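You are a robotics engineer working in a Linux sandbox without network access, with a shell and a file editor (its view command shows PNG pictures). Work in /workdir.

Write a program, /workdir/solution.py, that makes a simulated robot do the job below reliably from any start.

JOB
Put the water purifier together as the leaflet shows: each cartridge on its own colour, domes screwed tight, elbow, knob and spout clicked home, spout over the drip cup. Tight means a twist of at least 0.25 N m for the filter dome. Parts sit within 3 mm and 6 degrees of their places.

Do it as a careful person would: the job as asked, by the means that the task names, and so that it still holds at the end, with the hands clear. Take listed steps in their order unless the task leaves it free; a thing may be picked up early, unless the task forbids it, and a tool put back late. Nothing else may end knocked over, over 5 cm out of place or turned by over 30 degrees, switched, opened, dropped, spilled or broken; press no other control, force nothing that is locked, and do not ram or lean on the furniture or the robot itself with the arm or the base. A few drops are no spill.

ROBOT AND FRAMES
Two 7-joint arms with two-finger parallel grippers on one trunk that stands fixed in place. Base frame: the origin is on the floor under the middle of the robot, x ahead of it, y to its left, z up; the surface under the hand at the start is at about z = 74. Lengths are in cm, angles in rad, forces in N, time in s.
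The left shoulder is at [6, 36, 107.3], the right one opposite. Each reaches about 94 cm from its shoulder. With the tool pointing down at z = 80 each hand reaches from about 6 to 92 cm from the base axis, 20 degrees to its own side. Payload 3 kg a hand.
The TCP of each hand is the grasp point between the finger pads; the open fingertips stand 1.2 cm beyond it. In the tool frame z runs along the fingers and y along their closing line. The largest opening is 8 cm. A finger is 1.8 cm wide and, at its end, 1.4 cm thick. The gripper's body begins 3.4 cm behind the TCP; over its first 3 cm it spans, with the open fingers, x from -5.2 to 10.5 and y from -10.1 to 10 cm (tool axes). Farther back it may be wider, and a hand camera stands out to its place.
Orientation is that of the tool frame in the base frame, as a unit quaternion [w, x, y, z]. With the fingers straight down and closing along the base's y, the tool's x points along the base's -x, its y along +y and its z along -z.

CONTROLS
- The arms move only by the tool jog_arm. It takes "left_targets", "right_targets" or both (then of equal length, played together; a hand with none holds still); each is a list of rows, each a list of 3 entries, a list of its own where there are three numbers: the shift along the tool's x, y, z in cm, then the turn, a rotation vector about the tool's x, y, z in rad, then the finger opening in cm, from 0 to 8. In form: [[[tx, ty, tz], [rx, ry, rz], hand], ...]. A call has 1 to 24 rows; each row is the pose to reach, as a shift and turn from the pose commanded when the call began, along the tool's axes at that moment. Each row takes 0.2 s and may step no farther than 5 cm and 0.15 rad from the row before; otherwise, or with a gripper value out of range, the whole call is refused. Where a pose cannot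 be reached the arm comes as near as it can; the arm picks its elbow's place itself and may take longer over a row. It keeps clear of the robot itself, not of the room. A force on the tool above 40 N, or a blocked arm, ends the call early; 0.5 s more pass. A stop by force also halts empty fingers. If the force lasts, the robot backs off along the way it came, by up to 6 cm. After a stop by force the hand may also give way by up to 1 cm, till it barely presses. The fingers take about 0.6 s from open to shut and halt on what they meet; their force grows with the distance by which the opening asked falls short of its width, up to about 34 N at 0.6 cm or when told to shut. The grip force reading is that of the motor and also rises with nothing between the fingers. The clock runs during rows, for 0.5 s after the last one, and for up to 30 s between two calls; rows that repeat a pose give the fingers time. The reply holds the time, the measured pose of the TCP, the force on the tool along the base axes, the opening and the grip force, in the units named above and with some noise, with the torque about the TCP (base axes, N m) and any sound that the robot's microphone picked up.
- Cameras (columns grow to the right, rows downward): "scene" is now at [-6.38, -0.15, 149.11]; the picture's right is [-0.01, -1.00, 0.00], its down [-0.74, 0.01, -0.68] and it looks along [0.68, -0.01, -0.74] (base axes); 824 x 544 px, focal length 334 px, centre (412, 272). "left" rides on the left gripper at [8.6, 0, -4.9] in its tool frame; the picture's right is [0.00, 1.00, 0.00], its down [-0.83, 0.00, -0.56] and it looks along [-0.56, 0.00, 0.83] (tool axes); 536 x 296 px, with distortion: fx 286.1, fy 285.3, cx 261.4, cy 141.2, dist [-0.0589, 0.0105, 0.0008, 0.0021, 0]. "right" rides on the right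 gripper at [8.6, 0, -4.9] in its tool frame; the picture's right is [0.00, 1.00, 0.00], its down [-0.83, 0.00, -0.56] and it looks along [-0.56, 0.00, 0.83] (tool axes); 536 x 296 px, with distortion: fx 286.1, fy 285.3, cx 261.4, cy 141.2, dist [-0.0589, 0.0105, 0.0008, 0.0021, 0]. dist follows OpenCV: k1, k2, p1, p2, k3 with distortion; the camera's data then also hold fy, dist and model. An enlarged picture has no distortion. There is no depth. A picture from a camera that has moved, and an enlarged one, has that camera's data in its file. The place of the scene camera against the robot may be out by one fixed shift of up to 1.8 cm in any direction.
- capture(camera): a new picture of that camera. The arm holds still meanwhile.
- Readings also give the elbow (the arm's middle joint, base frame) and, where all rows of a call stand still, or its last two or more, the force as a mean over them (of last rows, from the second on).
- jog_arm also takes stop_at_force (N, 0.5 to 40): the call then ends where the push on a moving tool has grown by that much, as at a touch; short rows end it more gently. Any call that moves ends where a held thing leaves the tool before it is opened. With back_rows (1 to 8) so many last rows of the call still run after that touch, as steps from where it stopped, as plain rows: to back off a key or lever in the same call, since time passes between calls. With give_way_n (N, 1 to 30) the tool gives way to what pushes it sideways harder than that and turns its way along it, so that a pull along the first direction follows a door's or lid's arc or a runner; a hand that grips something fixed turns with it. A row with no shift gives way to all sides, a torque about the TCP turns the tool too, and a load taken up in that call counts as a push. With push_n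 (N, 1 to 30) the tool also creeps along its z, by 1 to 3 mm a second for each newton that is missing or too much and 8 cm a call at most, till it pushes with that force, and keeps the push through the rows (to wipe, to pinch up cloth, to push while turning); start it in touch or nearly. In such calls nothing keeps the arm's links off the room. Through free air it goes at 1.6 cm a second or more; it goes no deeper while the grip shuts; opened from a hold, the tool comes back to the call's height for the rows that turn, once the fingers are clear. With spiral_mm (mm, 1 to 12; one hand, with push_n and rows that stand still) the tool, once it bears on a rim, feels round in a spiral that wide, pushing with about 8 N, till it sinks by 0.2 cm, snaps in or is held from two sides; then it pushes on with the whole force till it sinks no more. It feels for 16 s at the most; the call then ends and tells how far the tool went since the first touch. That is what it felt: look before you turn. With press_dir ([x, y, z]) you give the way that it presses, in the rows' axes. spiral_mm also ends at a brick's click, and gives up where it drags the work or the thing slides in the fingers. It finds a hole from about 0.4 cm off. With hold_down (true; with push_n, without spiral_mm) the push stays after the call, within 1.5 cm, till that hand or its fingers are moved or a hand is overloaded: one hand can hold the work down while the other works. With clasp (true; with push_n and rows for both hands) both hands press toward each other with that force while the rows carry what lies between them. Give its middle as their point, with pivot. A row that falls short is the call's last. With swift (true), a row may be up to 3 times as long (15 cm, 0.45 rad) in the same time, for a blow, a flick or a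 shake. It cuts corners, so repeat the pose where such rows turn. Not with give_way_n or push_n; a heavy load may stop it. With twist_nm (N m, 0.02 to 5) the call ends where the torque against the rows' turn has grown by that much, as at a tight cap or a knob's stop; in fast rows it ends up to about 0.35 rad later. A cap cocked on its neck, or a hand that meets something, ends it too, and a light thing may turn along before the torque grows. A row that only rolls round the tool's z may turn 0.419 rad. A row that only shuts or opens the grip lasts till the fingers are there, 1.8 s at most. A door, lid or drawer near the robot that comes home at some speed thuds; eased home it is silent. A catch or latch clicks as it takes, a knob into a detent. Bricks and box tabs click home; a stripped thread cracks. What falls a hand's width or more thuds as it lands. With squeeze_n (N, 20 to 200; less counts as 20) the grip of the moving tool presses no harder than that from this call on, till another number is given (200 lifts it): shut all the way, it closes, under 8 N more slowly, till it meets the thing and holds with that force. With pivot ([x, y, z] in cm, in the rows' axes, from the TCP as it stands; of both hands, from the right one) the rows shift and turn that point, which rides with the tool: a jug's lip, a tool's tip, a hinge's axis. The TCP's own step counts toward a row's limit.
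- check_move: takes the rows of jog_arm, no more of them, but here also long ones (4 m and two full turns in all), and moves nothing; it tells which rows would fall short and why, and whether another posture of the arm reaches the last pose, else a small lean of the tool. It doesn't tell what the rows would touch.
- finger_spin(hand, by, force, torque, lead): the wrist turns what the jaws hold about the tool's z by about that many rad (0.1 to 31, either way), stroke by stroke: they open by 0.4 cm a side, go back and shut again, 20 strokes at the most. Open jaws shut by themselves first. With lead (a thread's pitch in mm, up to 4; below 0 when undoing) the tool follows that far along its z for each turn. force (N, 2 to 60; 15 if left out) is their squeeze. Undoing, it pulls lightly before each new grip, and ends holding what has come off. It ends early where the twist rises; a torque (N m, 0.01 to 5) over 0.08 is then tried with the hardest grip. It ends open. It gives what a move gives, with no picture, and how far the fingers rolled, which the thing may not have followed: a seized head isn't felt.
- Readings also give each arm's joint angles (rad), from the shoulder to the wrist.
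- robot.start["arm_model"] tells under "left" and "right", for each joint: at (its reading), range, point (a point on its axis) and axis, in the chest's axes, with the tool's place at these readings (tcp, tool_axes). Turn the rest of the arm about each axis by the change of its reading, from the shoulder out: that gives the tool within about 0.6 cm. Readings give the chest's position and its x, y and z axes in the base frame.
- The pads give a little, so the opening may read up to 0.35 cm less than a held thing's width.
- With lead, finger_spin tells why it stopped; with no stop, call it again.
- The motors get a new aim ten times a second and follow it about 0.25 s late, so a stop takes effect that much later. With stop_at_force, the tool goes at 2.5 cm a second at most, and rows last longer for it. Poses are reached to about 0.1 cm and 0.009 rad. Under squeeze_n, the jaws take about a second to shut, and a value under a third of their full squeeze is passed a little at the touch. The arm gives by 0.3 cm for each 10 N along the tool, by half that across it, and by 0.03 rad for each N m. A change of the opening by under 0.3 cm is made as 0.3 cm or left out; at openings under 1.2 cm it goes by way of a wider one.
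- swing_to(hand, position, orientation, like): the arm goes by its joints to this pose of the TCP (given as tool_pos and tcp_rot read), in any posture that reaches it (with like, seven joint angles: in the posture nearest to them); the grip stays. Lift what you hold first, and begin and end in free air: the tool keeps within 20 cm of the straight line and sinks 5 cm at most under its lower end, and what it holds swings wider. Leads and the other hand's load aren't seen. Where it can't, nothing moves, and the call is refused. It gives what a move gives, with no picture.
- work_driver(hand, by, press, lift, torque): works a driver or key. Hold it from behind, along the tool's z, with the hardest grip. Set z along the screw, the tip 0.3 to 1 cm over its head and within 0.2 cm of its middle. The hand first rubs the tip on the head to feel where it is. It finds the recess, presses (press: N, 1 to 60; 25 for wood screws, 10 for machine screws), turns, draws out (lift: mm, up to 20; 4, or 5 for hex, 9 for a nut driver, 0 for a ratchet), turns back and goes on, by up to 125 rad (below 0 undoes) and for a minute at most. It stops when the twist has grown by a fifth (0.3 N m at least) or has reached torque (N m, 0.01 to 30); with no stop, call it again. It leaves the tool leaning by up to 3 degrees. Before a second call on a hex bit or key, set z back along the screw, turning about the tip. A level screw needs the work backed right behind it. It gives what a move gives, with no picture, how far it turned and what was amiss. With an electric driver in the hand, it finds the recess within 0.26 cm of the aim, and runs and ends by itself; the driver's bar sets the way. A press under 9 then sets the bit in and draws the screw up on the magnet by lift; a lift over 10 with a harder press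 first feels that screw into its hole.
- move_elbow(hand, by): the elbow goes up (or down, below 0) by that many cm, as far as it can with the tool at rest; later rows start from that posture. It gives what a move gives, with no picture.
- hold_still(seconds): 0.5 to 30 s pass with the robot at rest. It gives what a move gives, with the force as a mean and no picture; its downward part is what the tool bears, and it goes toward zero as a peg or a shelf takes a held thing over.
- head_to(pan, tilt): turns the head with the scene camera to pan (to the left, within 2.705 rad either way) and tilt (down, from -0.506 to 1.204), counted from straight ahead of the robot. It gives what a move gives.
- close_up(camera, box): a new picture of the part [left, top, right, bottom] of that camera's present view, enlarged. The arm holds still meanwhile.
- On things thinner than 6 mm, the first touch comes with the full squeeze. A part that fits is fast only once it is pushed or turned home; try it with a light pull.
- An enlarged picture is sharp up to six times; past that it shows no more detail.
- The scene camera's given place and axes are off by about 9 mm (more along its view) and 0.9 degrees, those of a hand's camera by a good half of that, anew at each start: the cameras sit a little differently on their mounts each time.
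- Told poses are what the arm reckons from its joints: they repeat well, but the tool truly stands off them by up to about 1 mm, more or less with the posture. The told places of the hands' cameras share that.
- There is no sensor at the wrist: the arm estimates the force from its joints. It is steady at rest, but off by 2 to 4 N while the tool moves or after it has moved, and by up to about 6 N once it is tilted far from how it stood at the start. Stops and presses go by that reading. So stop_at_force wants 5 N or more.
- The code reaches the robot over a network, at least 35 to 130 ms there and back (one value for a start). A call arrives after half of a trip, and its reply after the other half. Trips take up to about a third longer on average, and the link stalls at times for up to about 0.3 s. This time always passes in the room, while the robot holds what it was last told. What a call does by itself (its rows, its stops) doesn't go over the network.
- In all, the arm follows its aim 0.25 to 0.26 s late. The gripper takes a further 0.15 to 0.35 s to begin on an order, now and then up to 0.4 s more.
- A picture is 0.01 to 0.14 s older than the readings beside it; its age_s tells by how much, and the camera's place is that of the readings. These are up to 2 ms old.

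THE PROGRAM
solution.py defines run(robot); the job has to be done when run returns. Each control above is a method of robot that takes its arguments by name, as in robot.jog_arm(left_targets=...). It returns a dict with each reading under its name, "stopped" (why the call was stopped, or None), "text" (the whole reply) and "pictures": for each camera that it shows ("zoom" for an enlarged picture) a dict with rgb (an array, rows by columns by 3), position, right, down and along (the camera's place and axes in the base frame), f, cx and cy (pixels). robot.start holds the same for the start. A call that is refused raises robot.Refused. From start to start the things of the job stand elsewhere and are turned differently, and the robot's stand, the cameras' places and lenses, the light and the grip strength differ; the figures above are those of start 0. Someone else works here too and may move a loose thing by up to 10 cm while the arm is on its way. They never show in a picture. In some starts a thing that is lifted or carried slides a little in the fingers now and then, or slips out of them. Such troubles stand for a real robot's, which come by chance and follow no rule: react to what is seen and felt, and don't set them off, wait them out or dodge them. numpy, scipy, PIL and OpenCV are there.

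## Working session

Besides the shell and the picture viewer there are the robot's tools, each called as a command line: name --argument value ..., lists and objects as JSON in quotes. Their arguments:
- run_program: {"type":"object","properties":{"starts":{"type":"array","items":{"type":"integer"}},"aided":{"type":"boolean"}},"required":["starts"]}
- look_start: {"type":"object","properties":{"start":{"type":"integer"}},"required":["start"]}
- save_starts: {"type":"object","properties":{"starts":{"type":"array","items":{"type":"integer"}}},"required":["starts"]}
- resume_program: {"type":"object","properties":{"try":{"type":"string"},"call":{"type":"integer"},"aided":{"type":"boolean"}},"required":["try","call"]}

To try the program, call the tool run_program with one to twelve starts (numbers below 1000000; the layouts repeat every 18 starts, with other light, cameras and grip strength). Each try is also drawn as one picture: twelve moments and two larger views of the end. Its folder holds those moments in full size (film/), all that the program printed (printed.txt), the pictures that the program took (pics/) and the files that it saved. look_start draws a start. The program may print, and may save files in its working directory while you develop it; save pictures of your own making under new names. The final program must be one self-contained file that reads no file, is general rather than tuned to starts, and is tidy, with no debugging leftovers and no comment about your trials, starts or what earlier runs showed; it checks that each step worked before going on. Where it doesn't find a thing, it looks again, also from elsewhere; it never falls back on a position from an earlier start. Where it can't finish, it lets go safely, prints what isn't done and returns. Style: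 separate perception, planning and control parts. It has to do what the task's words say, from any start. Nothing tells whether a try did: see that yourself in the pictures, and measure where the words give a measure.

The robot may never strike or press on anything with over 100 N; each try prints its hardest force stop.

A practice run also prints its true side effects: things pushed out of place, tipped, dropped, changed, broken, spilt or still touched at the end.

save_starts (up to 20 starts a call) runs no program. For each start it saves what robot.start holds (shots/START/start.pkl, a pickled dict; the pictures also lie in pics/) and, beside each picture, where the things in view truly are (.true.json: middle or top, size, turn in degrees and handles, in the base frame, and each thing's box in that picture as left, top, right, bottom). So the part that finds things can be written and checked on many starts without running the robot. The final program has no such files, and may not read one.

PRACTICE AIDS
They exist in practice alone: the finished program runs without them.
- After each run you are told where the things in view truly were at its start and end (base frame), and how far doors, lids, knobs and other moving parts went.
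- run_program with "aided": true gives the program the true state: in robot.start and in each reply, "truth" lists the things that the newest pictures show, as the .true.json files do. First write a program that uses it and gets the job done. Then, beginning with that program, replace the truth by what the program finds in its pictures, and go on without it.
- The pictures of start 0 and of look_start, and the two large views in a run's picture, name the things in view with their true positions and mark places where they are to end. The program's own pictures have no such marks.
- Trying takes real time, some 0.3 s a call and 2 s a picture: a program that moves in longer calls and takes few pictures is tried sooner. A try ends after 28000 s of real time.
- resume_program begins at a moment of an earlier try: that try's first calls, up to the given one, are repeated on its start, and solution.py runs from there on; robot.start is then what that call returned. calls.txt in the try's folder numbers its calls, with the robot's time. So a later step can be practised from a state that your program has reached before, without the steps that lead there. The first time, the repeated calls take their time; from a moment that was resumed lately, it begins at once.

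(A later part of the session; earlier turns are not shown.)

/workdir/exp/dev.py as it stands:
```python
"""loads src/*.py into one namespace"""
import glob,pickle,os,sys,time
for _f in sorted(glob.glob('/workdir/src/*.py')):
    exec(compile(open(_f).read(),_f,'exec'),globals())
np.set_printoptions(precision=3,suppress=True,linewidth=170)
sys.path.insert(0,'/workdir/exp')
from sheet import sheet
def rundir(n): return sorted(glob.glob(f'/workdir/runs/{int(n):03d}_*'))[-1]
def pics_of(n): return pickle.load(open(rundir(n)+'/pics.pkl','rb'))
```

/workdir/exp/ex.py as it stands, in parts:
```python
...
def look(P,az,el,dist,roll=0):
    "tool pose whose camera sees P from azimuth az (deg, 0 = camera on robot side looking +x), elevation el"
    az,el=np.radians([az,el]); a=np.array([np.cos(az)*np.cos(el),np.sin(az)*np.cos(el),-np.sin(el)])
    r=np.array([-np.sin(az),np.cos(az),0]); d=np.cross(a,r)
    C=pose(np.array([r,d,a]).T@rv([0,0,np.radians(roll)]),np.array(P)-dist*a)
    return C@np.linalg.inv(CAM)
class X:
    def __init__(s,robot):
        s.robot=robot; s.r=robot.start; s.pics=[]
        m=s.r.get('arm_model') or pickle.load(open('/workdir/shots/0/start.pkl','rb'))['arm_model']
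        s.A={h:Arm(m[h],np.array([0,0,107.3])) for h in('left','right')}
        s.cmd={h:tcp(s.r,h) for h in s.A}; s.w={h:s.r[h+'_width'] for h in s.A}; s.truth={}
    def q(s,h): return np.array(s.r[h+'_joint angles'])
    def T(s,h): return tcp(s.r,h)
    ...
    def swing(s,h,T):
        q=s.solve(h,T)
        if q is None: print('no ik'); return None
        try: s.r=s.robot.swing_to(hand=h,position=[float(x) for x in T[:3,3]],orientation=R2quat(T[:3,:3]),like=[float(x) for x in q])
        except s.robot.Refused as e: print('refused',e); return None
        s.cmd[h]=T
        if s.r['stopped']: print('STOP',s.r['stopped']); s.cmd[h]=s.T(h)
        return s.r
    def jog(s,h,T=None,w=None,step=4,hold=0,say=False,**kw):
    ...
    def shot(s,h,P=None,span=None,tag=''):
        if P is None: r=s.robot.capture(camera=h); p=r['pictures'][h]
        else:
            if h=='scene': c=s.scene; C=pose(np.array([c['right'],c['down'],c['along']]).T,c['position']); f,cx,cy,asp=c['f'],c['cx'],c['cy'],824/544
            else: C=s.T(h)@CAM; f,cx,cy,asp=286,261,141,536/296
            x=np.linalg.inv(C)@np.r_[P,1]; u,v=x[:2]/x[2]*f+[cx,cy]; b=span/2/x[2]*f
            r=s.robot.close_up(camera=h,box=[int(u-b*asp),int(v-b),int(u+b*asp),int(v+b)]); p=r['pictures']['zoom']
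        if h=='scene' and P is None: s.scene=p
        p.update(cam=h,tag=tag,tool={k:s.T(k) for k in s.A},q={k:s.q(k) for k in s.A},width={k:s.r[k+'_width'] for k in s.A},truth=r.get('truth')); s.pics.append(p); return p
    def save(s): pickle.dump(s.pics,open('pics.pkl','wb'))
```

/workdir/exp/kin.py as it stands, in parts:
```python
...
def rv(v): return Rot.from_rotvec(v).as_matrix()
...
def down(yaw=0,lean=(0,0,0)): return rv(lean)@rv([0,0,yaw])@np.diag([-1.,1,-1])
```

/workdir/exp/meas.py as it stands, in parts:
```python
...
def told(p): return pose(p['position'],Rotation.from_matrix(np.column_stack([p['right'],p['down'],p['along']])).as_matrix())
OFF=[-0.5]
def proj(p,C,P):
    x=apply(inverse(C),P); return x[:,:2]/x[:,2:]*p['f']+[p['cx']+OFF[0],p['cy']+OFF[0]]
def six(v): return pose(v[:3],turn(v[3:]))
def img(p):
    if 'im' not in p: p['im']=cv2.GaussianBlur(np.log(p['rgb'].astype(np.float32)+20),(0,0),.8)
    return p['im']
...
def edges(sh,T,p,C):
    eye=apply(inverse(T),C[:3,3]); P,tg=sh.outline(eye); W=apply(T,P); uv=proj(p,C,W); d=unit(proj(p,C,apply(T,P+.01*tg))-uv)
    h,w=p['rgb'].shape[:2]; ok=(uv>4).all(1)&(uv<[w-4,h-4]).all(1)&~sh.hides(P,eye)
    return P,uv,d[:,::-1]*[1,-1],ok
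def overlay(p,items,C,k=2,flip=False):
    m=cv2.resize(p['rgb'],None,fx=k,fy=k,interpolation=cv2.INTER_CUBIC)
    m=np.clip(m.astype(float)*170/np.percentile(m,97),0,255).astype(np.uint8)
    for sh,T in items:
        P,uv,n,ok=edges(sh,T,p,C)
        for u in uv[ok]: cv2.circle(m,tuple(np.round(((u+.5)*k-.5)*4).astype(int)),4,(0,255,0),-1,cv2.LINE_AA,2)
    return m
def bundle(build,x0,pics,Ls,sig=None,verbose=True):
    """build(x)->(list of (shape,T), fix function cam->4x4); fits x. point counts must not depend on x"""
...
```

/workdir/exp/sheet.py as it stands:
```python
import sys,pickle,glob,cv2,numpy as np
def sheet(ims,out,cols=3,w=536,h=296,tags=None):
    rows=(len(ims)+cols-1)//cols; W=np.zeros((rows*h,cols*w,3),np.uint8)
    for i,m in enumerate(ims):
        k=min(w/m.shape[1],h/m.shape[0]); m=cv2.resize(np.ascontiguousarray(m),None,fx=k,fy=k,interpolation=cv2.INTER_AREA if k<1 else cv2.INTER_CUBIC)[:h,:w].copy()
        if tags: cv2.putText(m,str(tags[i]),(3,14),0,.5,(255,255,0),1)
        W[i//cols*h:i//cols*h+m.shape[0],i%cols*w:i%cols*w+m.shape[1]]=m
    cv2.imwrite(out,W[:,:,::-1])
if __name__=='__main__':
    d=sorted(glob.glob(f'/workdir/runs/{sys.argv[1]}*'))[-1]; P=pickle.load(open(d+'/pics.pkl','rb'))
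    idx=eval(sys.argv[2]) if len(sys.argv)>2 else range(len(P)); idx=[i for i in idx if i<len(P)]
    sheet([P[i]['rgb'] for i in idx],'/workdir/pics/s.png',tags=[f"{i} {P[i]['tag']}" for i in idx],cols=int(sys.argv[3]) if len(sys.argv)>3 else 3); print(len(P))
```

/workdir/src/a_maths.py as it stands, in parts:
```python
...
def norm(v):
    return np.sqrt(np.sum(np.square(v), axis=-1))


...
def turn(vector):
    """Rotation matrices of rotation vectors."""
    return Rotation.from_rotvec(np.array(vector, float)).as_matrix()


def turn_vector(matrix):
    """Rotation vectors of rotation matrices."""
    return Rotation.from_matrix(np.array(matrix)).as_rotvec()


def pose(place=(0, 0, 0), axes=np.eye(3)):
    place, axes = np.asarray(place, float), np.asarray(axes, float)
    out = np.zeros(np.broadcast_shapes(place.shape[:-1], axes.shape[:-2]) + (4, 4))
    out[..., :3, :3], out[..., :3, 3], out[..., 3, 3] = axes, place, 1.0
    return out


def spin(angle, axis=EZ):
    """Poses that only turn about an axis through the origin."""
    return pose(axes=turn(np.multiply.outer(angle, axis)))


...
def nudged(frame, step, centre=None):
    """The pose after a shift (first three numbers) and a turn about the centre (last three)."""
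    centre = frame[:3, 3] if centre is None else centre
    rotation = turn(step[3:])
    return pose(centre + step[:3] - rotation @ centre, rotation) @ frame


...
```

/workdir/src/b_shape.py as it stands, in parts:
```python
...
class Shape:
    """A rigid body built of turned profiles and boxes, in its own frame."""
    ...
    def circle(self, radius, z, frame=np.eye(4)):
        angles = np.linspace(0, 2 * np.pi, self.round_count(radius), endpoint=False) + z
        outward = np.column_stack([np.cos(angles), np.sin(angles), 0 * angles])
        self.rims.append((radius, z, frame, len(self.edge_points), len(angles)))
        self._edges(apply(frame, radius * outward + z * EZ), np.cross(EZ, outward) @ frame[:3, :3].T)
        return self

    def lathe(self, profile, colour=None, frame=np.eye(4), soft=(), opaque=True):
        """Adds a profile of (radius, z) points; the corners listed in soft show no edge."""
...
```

View /workdir/pics/s.png

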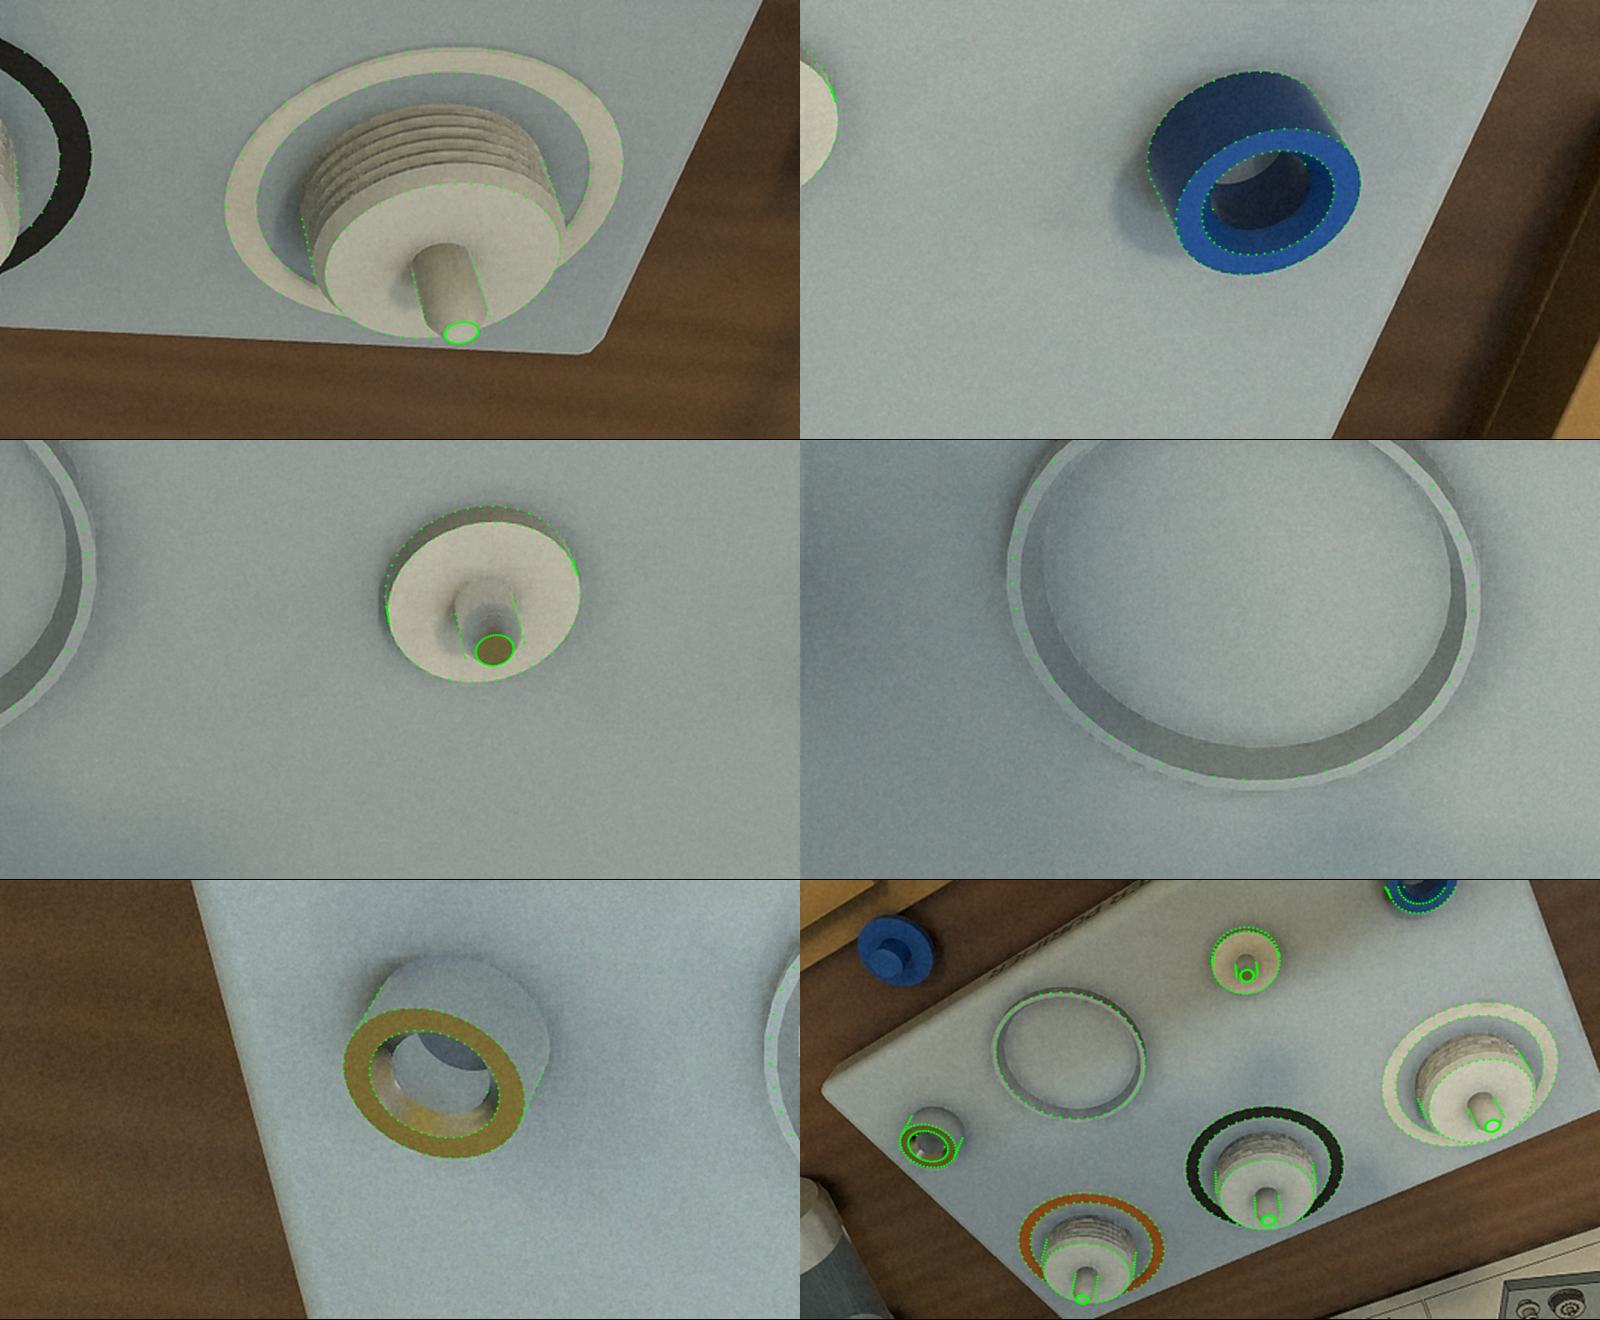

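```bash
cd /workdir
cat > solution.py <<'E'
import sys; sys.path.insert(0,'/workdir/exp')
from ex import *
def run(robot):
    x=X(robot)
    B=np.array([59.7,-3.1,77.]); Rb=rv([0,0,np.radians(15)])
    x.swing('left',pose(down(),[35,45,112])); x.swing('right',pose(down(),[35,-32,112]))
    x.shot('scene')
    for P,span in ((B,25),(B+[12,0,10],45),(B+[-18,-10,-2],25),(B+[-2,22,-2],25),(B,75)): x.shot('scene',P,span,'scene')
    for box in ([0,0,536,296],[150,200,380,330],[-40,-40,300,150]):
        try: r=robot.close_up(camera='right',box=box); print(box,r['text'],{k:(v if k!='rgb' else v.shape) for k,v in r['pictures']['zoom'].items() if k in('f','cx','cy','rgb')})
        except robot.Refused as e: print(box,e)
    for h,sg in (('right',1),('left',-1)):
        for az,el,d,ro in ((0,56,24,0),(0,56,45,0),(sg*70,56,32,0),(-sg*55,56,34,0),(0,88,30,0),(0,35,40,0),(sg*20,65,30,30)):
            if x.swing(h,look(B,az+15,el,d,ro)):
                x.jog(h,hold=2); x.shot(h,B,min(20,d*.9),'cal')
        x.swing(h,pose(down(np.radians(15)),B+[-7,0,12]))
        for w in (8,6,4,2,0):
            x.jog(h,w=w,hold=5); r=robot.close_up(camera=h,box=[110,130,410,296]); p=r['pictures']['zoom']; p.update(cam=h,tag='finger',tool={k:x.T(k) for k in x.A},width={k:x.r[k+'_width'] for k in x.A}); x.pics.append(p)
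        x.jog(h,w=8,hold=3)
        if h=='right':
            for n,P,span,views in (('stopper',[38.8,-19,75.2],4,((0,85,22),(60,55,24),(-30,55,24),(130,55,24))),('dome',[63.7,-24.1,80.2],15,((0,40,36),(-60,45,36))),
                    ('dome',[73,-25.9,76.7],13,((0,80,32),)),('board',[42,-14,75],22,((0,85,40),(15,50,40))),('leaf',[80,0,87],40,((15,30,50),(50,30,50)))):
                for az,el,d in views:
                    if x.swing(h,look(P,az,el,d)): x.shot(h,P,span,n)
            x.swing('right',pose(down(),[35,-32,112]))
    for n,P,span,views in (('spout',[47,22,75.3],17,((0,88,32),(-60,55,32),(20,55,32),(-130,60,32))),('elbow',[32.8,14.2,75],6,((0,88,22),(-70,55,24),(-150,60,24))),('block',[61,17,75],12,((0,80,28),(-40,45,30)))):
        for az,el,d in views:
            if x.swing('left',look(P,az,el,d)): x.shot('left',P,span,n)
    x.save()
E
```

```text
(no output)
```

run_program --starts '[12]'

```text
start 12: the program crashed; ended at 8 s after 13 calls; force stops 0; side effects: none; picture: runs/006_start12/film.png
truly, at the start (base frame, cm): purifier base middle [59.7, -3.1, 77.1], turned -75.0 degrees; sealing ring middle [40.2, 5.2, 75.7], turned -77.0 degrees; sediment cartridge middle [45.7, 18.8, 78.2], turned 47.0 degrees; cartridge stopper middle [35.5, -1.0, 75.3], turned -77.0 degrees; sealing ring middle [41.9, -2.1, 75.7], turned -77.0 degrees; carbon cartridge middle [38.6, 26.0, 78.2], turned -137.0 degrees; cartridge stopper middle [38.8, -19.0, 75.2], turned 33.0 degrees; sealing ring middle [43.7, -9.4, 75.7], turned -77.0 degrees; mineral cartridge middle [35.5, -6.8, 78.2], turned -67.0 degrees; cartridge stopper middle [75.6, -35.7, 75.3], turned 134.0 degrees; drip cup middle [64.6, -32.6, 74.9], turned -156.0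 degrees; drip grid middle [57.8, -40.4, 75.1], turned 103.0 degrees; filter dome middle [63.7, -24.1, 80.2], turned -104.0 degrees; filter dome middle [73.0, -25.9, 76.7], turned 9.0 degrees; filter dome middle [82.8, -24.7, 76.7], turned -155.0 degrees; hose elbow middle [32.8, 14.2, 75.0], turned 56.0 degrees
truly, at the end (base frame, cm): purifier base middle [59.7, -3.1, 77.1], turned -75.0 degrees; sealing ring middle [40.2, 5.2, 75.7], turned -77.0 degrees; sediment cartridge middle [45.7, 18.8, 78.2], turned 47.0 degrees; cartridge stopper middle [35.5, -1.0, 75.3], turned -77.0 degrees; sealing ring middle [41.9, -2.1, 75.7], turned -77.0 degrees; carbon cartridge middle [38.6, 26.0, 78.2], turned -137.0 degrees; cartridge stopper middle [38.8, -19.0, 75.2], turned 33.0 degrees; sealing ring middle [43.7, -9.4, 75.7], turned -77.0 degrees; mineral cartridge middle [35.5, -6.8, 78.2], turned -67.0 degrees; cartridge stopper middle [75.6, -35.7, 75.3], turned 134.0 degrees; drip cup middle [64.6, -32.6, 74.9], turned -156.0 degrees; drip grid middle [57.8, -40.4, 75.1], turned 103.0 degrees; filter dome middle [63.7, -24.1, 80.2], turned -104.0 degrees; filter dome middle [73.0, -25.9, 76.7], turned 9.0 degrees; filter dome middle [82.8, -24.7, 76.7], turned -155.0 degrees; hose elbow middle [32.8, 14.2, 75.0], turned 56.0 degrees
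[0, 0, 536, 296] 0.93 times; it has an f, cx and cy of its own {'f': 265.5, 'cx': 263.0, 'cy': 140.2, 'rgb': (294, 536, 3)}
[150, 200, 380, 330] 330 is not a number from 0 to 296
[-40, -40, 300, 150] -40 is not a number from 0 to 536
Traceback (most recent call last):
  File "solution.py", line 15, in run
    x.jog(h,hold=2); x.shot(h,B,min(20,d*.9),'cal')
    ~~~~~^^^^^^^^^^
  File "/workdir/exp/ex.py", line 42, in jog
    c=s.r['clock']; s.r=s.robot.jog_arm(**{h+'_targets':rows},**kw)
                        ~~~~~~~~~~~~~~~^^^^^^^^^^^^^^^^^^^^^^^^^^^^
Refused: 8.01 is not a number from 0 to 8
```

```bash
cd /workdir; python3 exp/sheet.py 006 "[2,3,13,15,17]+list(range(18,29))+list(range(41,50))" 5
```

```text
Traceback (most recent call last):
  File "/workdir/exp/sheet.py", line 10, in <module>
    d=sorted(glob.glob(f'/workdir/runs/{sys.argv[1]}*'))[-1]; P=pickle.load(open(d+'/pics.pkl','rb'))
                                                                            ~~~~^^^^^^^^^^^^^^^^^^^^
FileNotFoundError: [Errno 2] No such file or directory: '/workdir/runs/006_start12/pics.pkl'
```

View /workdir/pics/s.png

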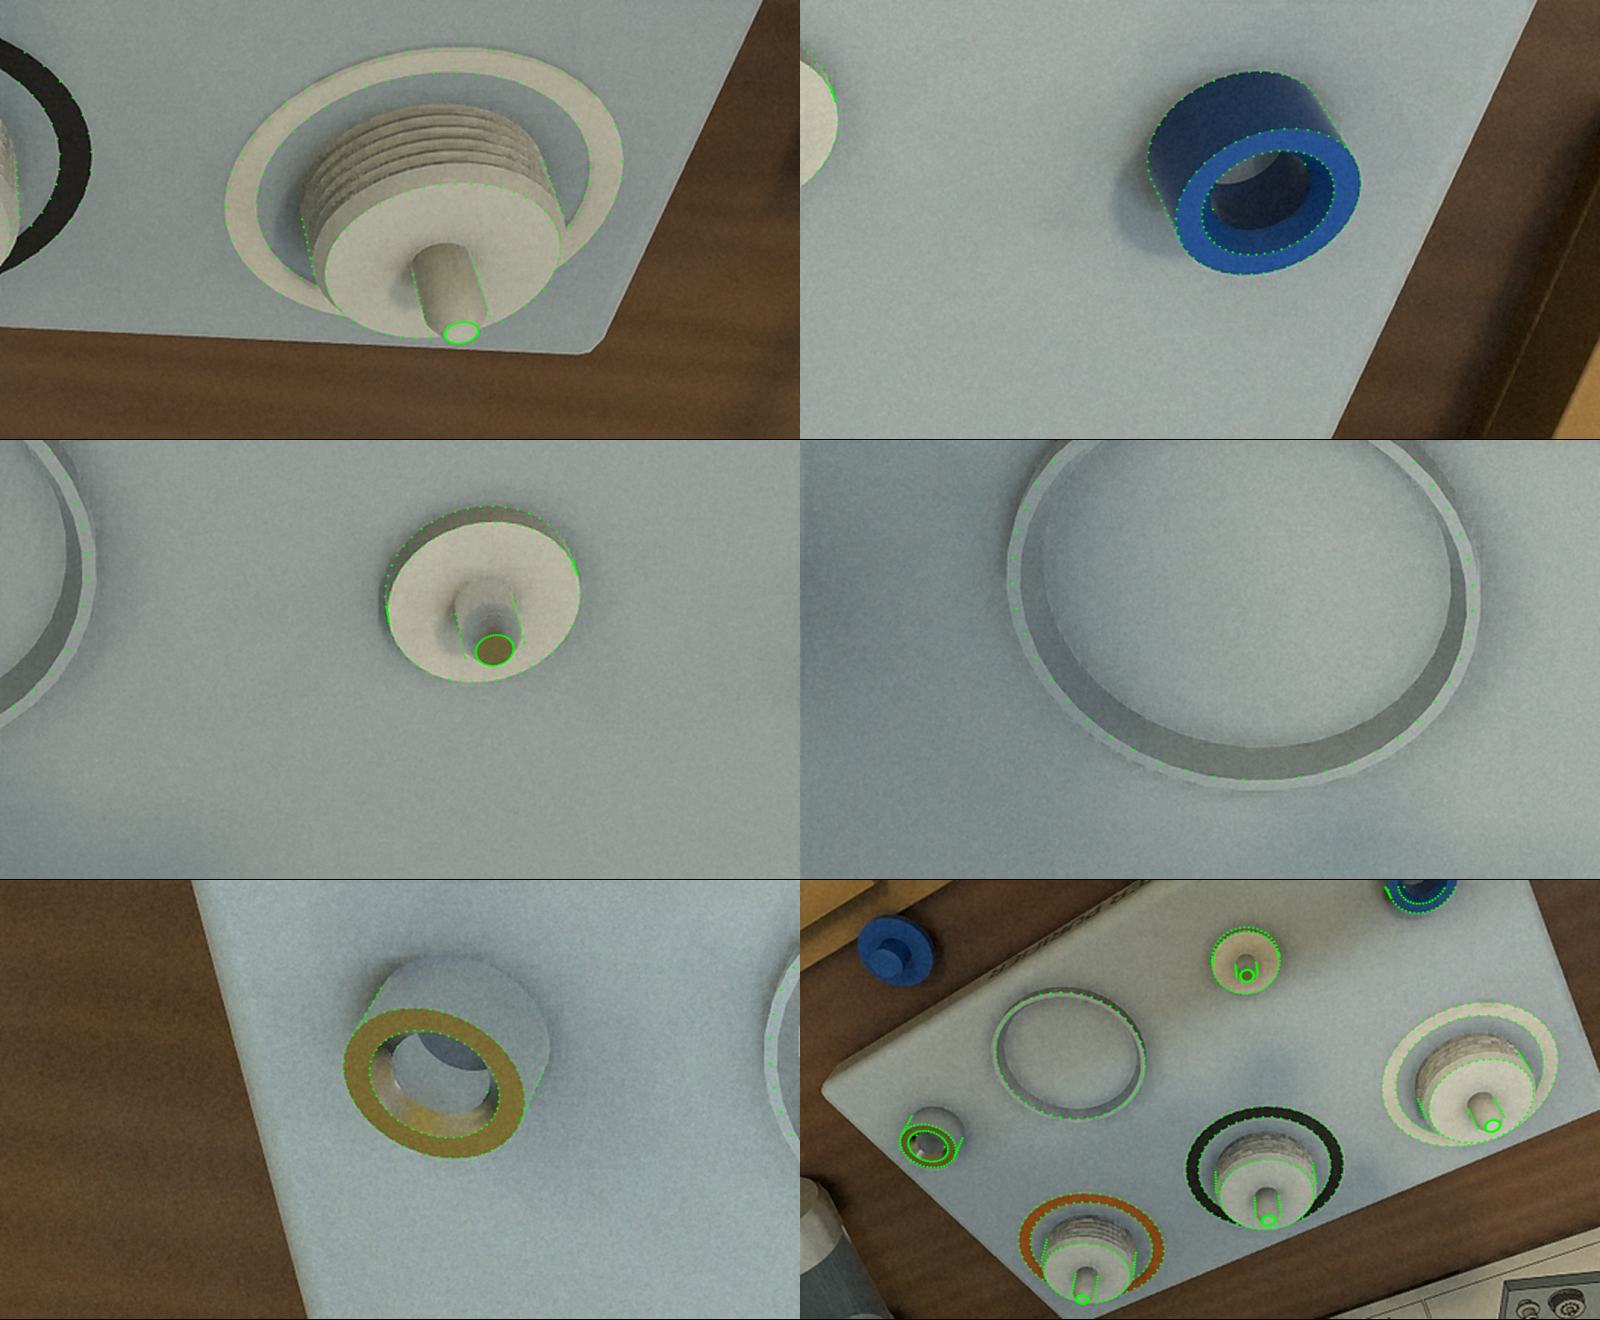

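```bash
cd /workdir; sed -i "s/s.w={h:s.r\[h+'_width'\] for h in s.A}/s.w={h:min(8,s.r[h+'_width']) for h in s.A}/" exp/ex.py
python3 - <<'E'
s=open('/workdir/exp/ex.py').read()
s=s.replace("r=s.robot.close_up(camera=h,box=[int(u-b*asp),int(v-b),int(u+b*asp),int(v+b)])","W,H=(824,544) if h=='scene' else (536,296); r=s.robot.close_up(camera=h,box=[max(0,int(u-b*asp)),max(0,int(v-b)),min(W,int(u+b*asp)),min(H,int(v+b))])")
open('/workdir/exp/ex.py','w').write(s)
s=open('/workdir/solution.py').read()
a=s.index("    for box in"); b=s.index("    for h,sg")
open('/workdir/solution.py','w').write(s[:a]+s[b:])
E
```

```text
(no output)
```

run_program --starts '[12]' --aided true

```text
start 12: the program ran to its end; ended at 155 s after 115 calls; force stops 0; side effects: none; picture: runs/007_start12/film.png
truly, at the start (base frame, cm): purifier base middle [59.7, -3.1, 77.1], turned -75.0 degrees; sealing ring middle [40.2, 5.2, 75.7], turned -77.0 degrees; sediment cartridge middle [45.7, 18.8, 78.2], turned 47.0 degrees; cartridge stopper middle [35.5, -1.0, 75.3], turned -77.0 degrees; sealing ring middle [41.9, -2.1, 75.7], turned -77.0 degrees; carbon cartridge middle [38.6, 26.0, 78.2], turned -137.0 degrees; cartridge stopper middle [38.8, -19.0, 75.2], turned 33.0 degrees; sealing ring middle [43.7, -9.4, 75.7], turned -77.0 degrees; mineral cartridge middle [35.5, -6.8, 78.2], turned -67.0 degrees; cartridge stopper middle [75.6, -35.7, 75.3], turned 134.0 degrees; drip cup middle [64.6, -32.6, 74.9], turned -156.0 degrees; drip grid middle [57.8, -40.4, 75.1], turned 103.0 degrees; filter dome middle [63.7, -24.1, 80.2], turned -104.0 degrees; filter dome middle [73.0, -25.9, 76.7], turned 9.0 degrees; filter dome middle [82.8, -24.7, 76.7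], turned -155.0 degrees; hose elbow middle [32.8, 14.2, 75.0], turned 56.0 degrees
truly, at the end (base frame, cm): purifier base middle [59.7, -3.1, 77.1], turned -75.0 degrees; sealing ring middle [40.2, 5.2, 75.7], turned -77.0 degrees; sediment cartridge middle [45.7, 18.8, 78.2], turned 47.0 degrees; cartridge stopper middle [35.5, -1.0, 75.3], turned -77.0 degrees; sealing ring middle [41.9, -2.1, 75.7], turned -77.0 degrees; carbon cartridge middle [38.6, 26.0, 78.2], turned -137.0 degrees; cartridge stopper middle [38.8, -19.0, 75.2], turned 33.0 degrees; sealing ring middle [43.7, -9.4, 75.7], turned -77.0 degrees; mineral cartridge middle [35.5, -6.8, 78.2], turned -67.0 degrees; cartridge stopper middle [75.6, -35.7, 75.3], turned 134.0 degrees; drip cup middle [64.6, -32.6, 74.9], turned -156.0 degrees; drip grid middle [57.8, -40.4, 75.1], turned 103.0 degrees; filter dome middle [63.7, -24.1, 80.2], turned -104.0 degrees; filter dome middle [73.0, -25.9, 76.7], turned 9.0 degrees; filter dome middle [82.8, -24.7, 76.7], turned -155.0 degrees; hose elbow middle [32.8, 14.2, 75.0], turned 56.0 degrees
```

```bash
cd /workdir; python3 exp/sheet.py 007 "[2,3,13,15,17]+list(range(18,29))+list(range(41,50))" 5
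```

```text
50
```

View /workdir/pics/s.png

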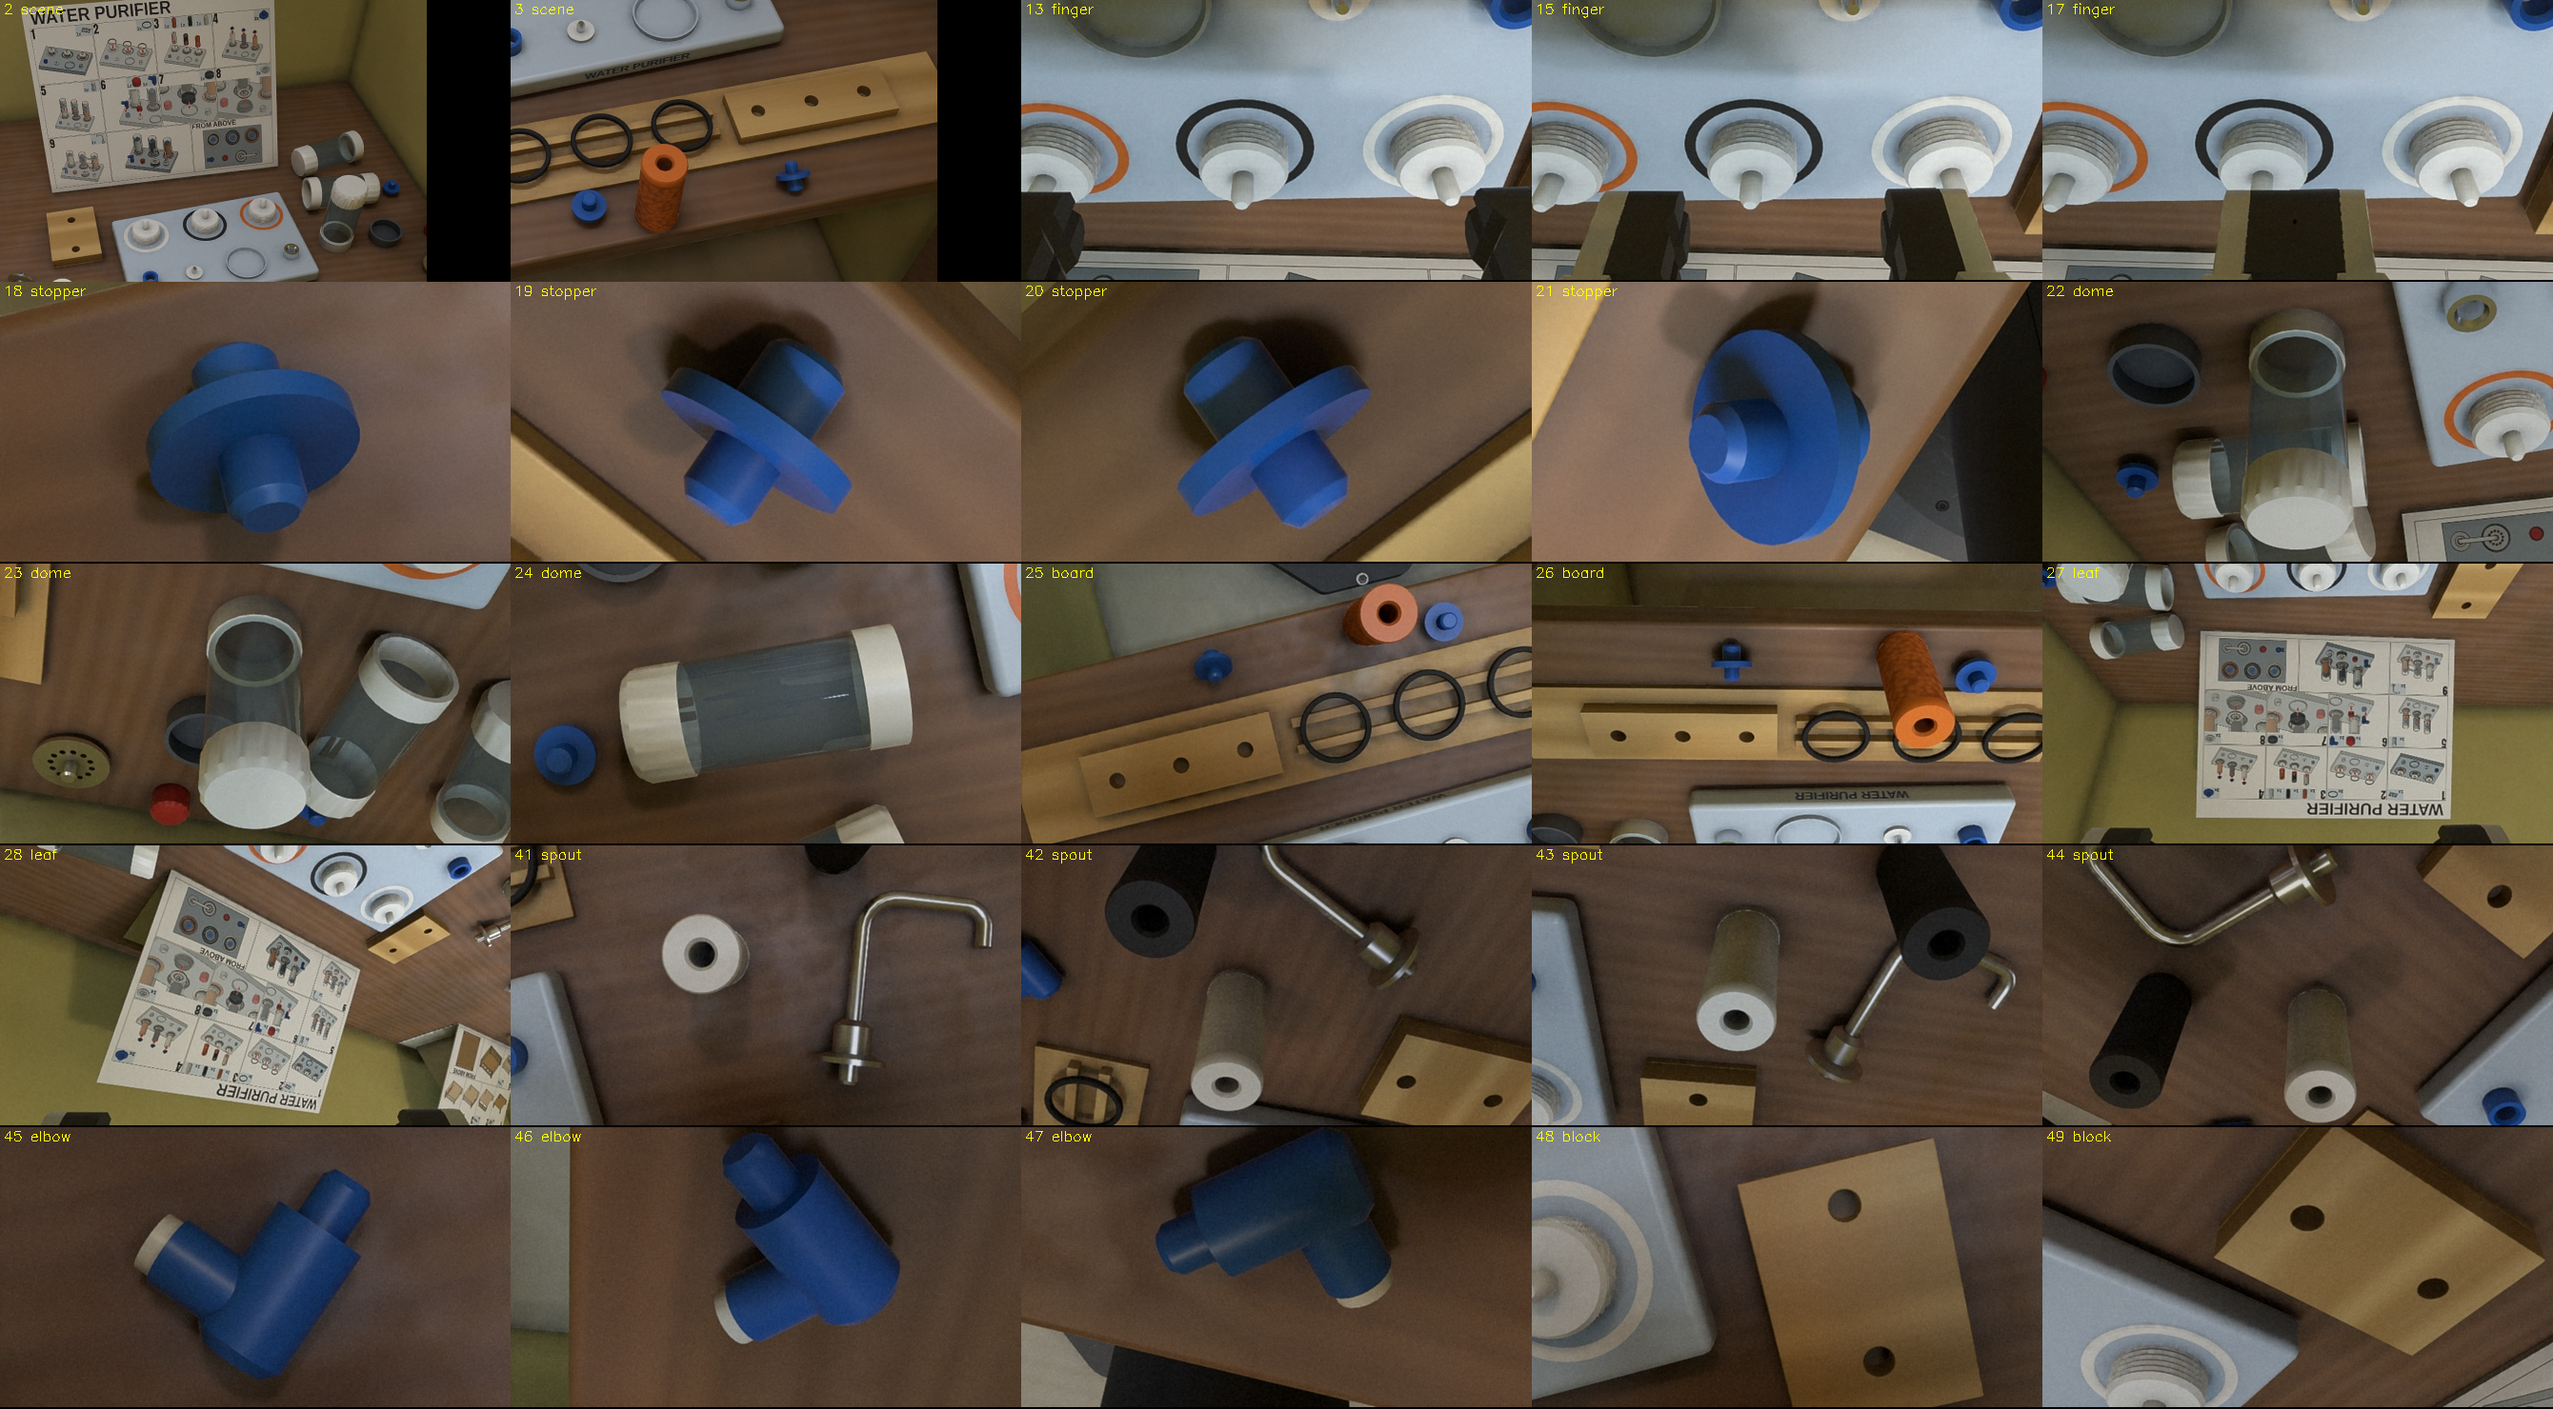

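```bash
cd /workdir/exp; cat > m3.py <<'E'
from meas import *
DZ=2.8
def base(d):
    s=Shape('b')
    for k in(-1,0,1):
        F=pose((k*10,d['ny'],DZ)); s.circle(d['ro'],0,F).circle(d['ri'],0,F).lathe([(2.27,0),(2.27,d['nz']-.2),(d['nr'],d['nz']),(0,d['nz'])],frame=F,soft=(0,1))
        s.lathe([(.55,d['nz']),(.55,3),(d['pr'],d['pz']),(0,d['pz'])],frame=F,soft=(0,1))
    s.lathe([(d['br'],0),(d['br'],d['bz']),(d['bi'],d['bz']),(.62,d['bz']-.3),(.62,0)],frame=pose((d['bx'],d['by'],DZ)),soft=(3,4))
    s.lathe([(d['br'],0),(d['br'],d['bz']),(d['bi'],d['bz']),(.62,d['bz']-.3),(.62,0)],frame=pose((d['ux'],d['by'],DZ)),soft=(0,3,4))
    s.lathe([(d['dr'],0),(d['dr'],d['dz']),(.4,d['dz']),(.4,1.3),(d['tr'],d['tz']),(0,d['tz'])],frame=pose((d['sx'],d['by'],DZ)),soft=(2,3))
    s.lathe([(d['cr'],0),(d['cr'],d['cz']),(d['ci'],d['cz']),(2.8,0)],frame=pose((d['cx'],d['by'],DZ)),soft=(0,3))
    return s
BD=dict(ny=4.5,ro=3.7,ri=3.1,nr=2.1,nz=1.8,pr=.29,pz=3.4,bx=-11.5,by=-5.3,br=1.2,bi=.85,bz=1.4,sx=-4.5,dr=1.3,dz=.4,tr=.25,tz=1.5,cx=4,cr=3.17,ci=3.02,cz=.5,ux=11.5)
def seed(sh,T,pics):
    "coarse camera fix by shifting in each picture"
    rows=[];rhs=[]
    for p in pics:
        C=told(p); Pm,uv,n,ok=edges(sh,T,p,C); g=img(p); gx,gy=cv2.Sobel(g,cv2.CV_32F,1,0),cv2.Sobel(g,cv2.CV_32F,0,1)
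        best=(0,)
        for du in range(-26,27,2):
            for dv in range(-26,27,2):
                u=np.clip(np.round(uv[ok]+[du,dv]).astype(int),0,[g.shape[1]-1,g.shape[0]-1])
                s=np.minimum(norm(gx[u[:,1],u[:,0]]*n[ok,:1]+gy[u[:,1],u[:,0]]*n[ok,1:]),.8).sum()
                if s>best[0]: best=(s,du,dv)
        W=T[None,:3,3]+[0,0,3]; rows.append(np.array([(proj(p,C@six(e*1e-4),W)-proj(p,C,W))[0]/1e-4 for e in np.eye(6)]).T); rhs+=best[1:]
    A=np.vstack(rows+[np.diag([3,3,3,200,200,200])]); return np.linalg.lstsq(A,np.r_[rhs,np.zeros(6)],rcond=None)[0]
if __name__=='__main__':
  P=pics_of(7); P5=pics_of(5); out={}
  for key,pics,b in (((7,'right'),[p for p in P if p['tag']=='cal' and p['cam']=='right'],[59.7,-3.1,-75]),((7,'left'),[p for p in P if p['tag']=='cal' and p['cam']=='left'],[59.7,-3.1,-75]),((5,'right'),P5[11:43],[67,-18.6,-94.2])):
    T0=pose((b[0],b[1],74))@spin(np.radians(b[2])); f0=seed(base(BD),T0,pics[::1 if key[0]==7 else 8])
    sh=base(BD)
    def build(x): return (lambda p:[(sh,pose(x[:3])@T0@spin(x[3]))]),(lambda p:six(x[4:10]))
    x,sd=bundle(build,np.r_[0,0,0,0,f0],pics,[.4,.3,.25,.15,.1,.06],[.3,.3,.3,.02,.5,.5,.5,.02,.02,.02]); print(key,len(pics),x)
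    out[key]=six(x[4:10]); T1=pose(x[:3])@T0@spin(x[3])
    if key[0]==7:
      for p in pics:
        y,_=bundle(lambda y:((lambda p:[(sh,nudged(T1,y))]),(lambda p:out[key])),np.zeros(6),[p],[.1,.06],verbose=False); print('   ',y[:3],np.degrees(y[3:]))
    names=list(BD)
    y,_=bundle(lambda y:((lambda p,s=base(dict(zip(names,y[6:]))):[(s,nudged(T1,y[:6]))]),(lambda p:out[key])),np.r_[np.zeros(6),list(BD.values())],pics,[.1,.06,.05],[1]*6+[.001]+[.1]*(len(BD)-1)); print({k:round(v,3) for k,v in zip(names,y[6:].tolist())})
  pickle.dump(out,open('fix.pkl','wb'))
E
time python3 m3.py
```

```text
n 7859 med|e| 0.020063638670665858
(7, 'right') 7 [ 0.01   0.029 -0.008  0.008  0.174 -0.314  0.336 -0.007 -0.001  0.008]
    [ 0.038  0.007 -0.026] [ 0.008 -0.293 -0.046]
    [ 0.04   0.022 -0.046] [ 0.069 -0.338 -0.028]
    [ 0.009 -0.015  0.03 ] [ 0.285 -0.15  -0.021]
    [ 0.027 -0.024 -0.042] [-0.136 -0.163 -0.018]
    [ 0.008  0.019 -0.018] [ 0.044 -0.208  0.019]
    [ 0.076  0.004 -0.042] [ 0.11  -0.3   -0.053]
    [0.019 0.009 0.   ] [-0.049 -0.269 -0.052]
n 7861 med|e| 0.01257023007189781
{'ny': 4.5, 'ro': 3.667, 'ri': 3.116, 'nr': 2.101, 'nz': 1.783, 'pr': 0.286, 'pz': 3.381, 'bx': -11.498, 'by': -5.31, 'br': 1.186, 'bi': 0.842, 'bz': 1.385, 'sx': -4.509, 'dr': 1.296, 'dz': 0.397, 'tr': 0.237, 'tz': 1.468, 'cx': 3.99, 'cr': 3.194, 'ci': 3.004, 'cz': 0.479, 'ux': 11.493}
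n 7684 med|e| 0.019257508037971827
(7, 'left') 7 [ 0.081  0.135 -0.01   0.013  0.182  0.312  0.588 -0.01  -0.007 -0.004]
    [ 0.017  0.    -0.009] [ 0.03  -0.132  0.004]
    [ 0.045  0.015 -0.041] [ 0.053 -0.274 -0.019]
    [ 0.018 -0.011 -0.017] [ 0.004 -0.105  0.025]
    [ 0.029  0.041 -0.031] [ 0.296 -0.134  0.039]
    [-0.008  0.024 -0.034] [ 0.183  0.1   -0.005]
    [ 0.043  0.008 -0.04 ] [-0.002 -0.311 -0.088]
    [-0.019 -0.002  0.015] [-0.023  0.117 -0.024]
n 7672 med|e| 0.012916838378179604
{'ny': 4.5, 'ro': 3.655, 'ri': 3.117, 'nr': 2.098, 'nz': 1.783, 'pr': 0.29, 'pz': 3.383, 'bx': -11.493, 'by': -5.303, 'br': 1.179, 'bi': 0.84, 'bz': 1.405, 'sx': -4.497, 'dr': 1.296, 'dz': 0.405, 'tr': 0.234, 'tz': 1.495, 'cx': 4.0, 'cr': 3.19, 'ci': 3.003, 'cz': 0.491, 'ux': 11.499}
n 9761 med|e| 0.012428015889228825
(5, 'right') 32 [ 0.037 -0.018 -0.014  0.002 -0.352 -0.185  0.334  0.001 -0.005 -0.   ]
n 9712 med|e| 0.007465464918199679
{'ny': 4.5, 'ro': 3.687, 'ri': 3.099, 'nr': 2.099, 'nz': 1.781, 'pr': 0.29, 'pz': 3.382, 'bx': -11.498, 'by': -5.314, 'br': 1.198, 'bi': 0.855, 'bz': 1.394, 'sx': -4.503, 'dr': 1.298, 'dz': 0.396, 'tr': 0.246, 'tz': 1.494, 'cx': 3.995, 'cr': 3.197, 'ci': 3.01, 'cz': 0.493, 'ux': 11.493}
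real	0m24.594s
user	0m22.648s
sys	0m0.548s
```

```bash
cd /workdir/exp; sed -i "s/np.log(p\['rgb'\].astype(np.float32)+20)/p['rgb'].astype(np.float32)\/(np.mean(p['rgb'])+20)/" meas.py
sed -i "s/s.circle(d\['ro'\],0,F).circle(d\['ri'\],0,F)/s.circle(d['ro'],0.02,F).circle(d['ri'],0.02,F)/; s/cr=3.17,ci=3.02/cr=3.2,ci=3.0/; s/pr=.29/pr=.3/" m3.py
cat > m4.py <<'E'
from m3 import *
import meas
P=pics_of(7); P5=pics_of(5); out=pickle.load(open('fix.pkl','rb')); sh=base(BD)
for key,pics,b in (((7,'right'),[p for p in P if p['tag']=='cal' and p['cam']=='right'],[59.7,-3.1,-74.6]),((7,'left'),[p for p in P if p['tag']=='cal' and p['cam']=='left'],[59.75,-3.,-74.4]),((5,'right'),P5[11:43],[67,-18.6,-94.2])):
    T0=pose((b[0],b[1],74))@spin(np.radians(b[2])); f0=np.r_[out[key][:3,3],turn_vector(out[key][:3,:3])]
    for p in pics: p['f0']=p['f']
    def build(x):
        for p in pics: p['f']=p['f0']*(1+x[12])
        meas.OFF[0]=-.5+x[13]
        return (lambda p:[(sh,pose(x[:3],turn([x[10],x[11],0]))@pose(T0[:3,3])@spin(x[3])@pose(axes=T0[:3,:3]) if 0 else nudged(T0,np.r_[x[:3],x[10],x[11],x[3]]))]),(lambda p:six(x[4:10]))
    for sig in ([1e-5,1e-5,1e-5,1e-4],[.01,.01,.01,1]):
        x,sd=bundle(build,np.r_[0,0,0,0,f0,0,0,0,0],pics,[.25,.15,.1,.1,.06,.06,.06],[.3,.3,.3,.02,.5,.5,.5,.02,.02,.02]+sig); print(key,x[:4],x[4:7],np.degrees(x[7:12]),x[12]*100,x[13])
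        if sig[0]<1e-3: out[key]=six(x[4:10])
pickle.dump(out,open('fix.pkl','wb'))
E
python3 m4.py
```

```text
n 7886 med|e| 0.01599485613420143
(7, 'right') [ 0.009  0.031 -0.01   0.   ] [ 0.169 -0.311  0.332] [-0.37  -0.025  0.486  0.    -0.   ] 1.1120112856557365e-05 2.0915718893970501e-07
n 7885 med|e| 0.014156785103397872
(7, 'right') [ 0.012  0.041  0.002 -0.006] [ 0.262 -0.227  0.287] [-0.402 -0.023  0.822  0.166 -0.025] 0.07827616663645966 1.3559494353809658
n 7707 med|e| 0.015383801487070789
(7, 'left') [ 0.028  0.036 -0.017  0.002] [0.182 0.301 0.596] [-0.561 -0.384 -0.201  0.    -0.   ] 9.827066614306803e-06 8.465169938034342e-08
n 7707 med|e| 0.015018465997086667
(7, 'left') [ 0.028  0.048 -0.012 -0.003] [0.239 0.358 0.573] [-0.566 -0.377  0.1    0.135  0.008] 0.019461409250712478 0.8667346094769834
n 9716 med|e| 0.009158091177648086
(5, 'right') [ 0.035 -0.014 -0.008  0.002] [-0.364 -0.218  0.328] [-0.015 -0.264 -0.026  0.004  0.   ] -1.57661159226109e-05 4.2846865770756497e-07
n 9718 med|e| 0.010869276585142671
(5, 'right') [ 0.033 -0.02  -0.008  0.003] [-0.343 -0.181  0.397] [ 0.04  -0.295 -0.122 -0.09   0.055] -0.22997526522214906 0.1353680418372767
```

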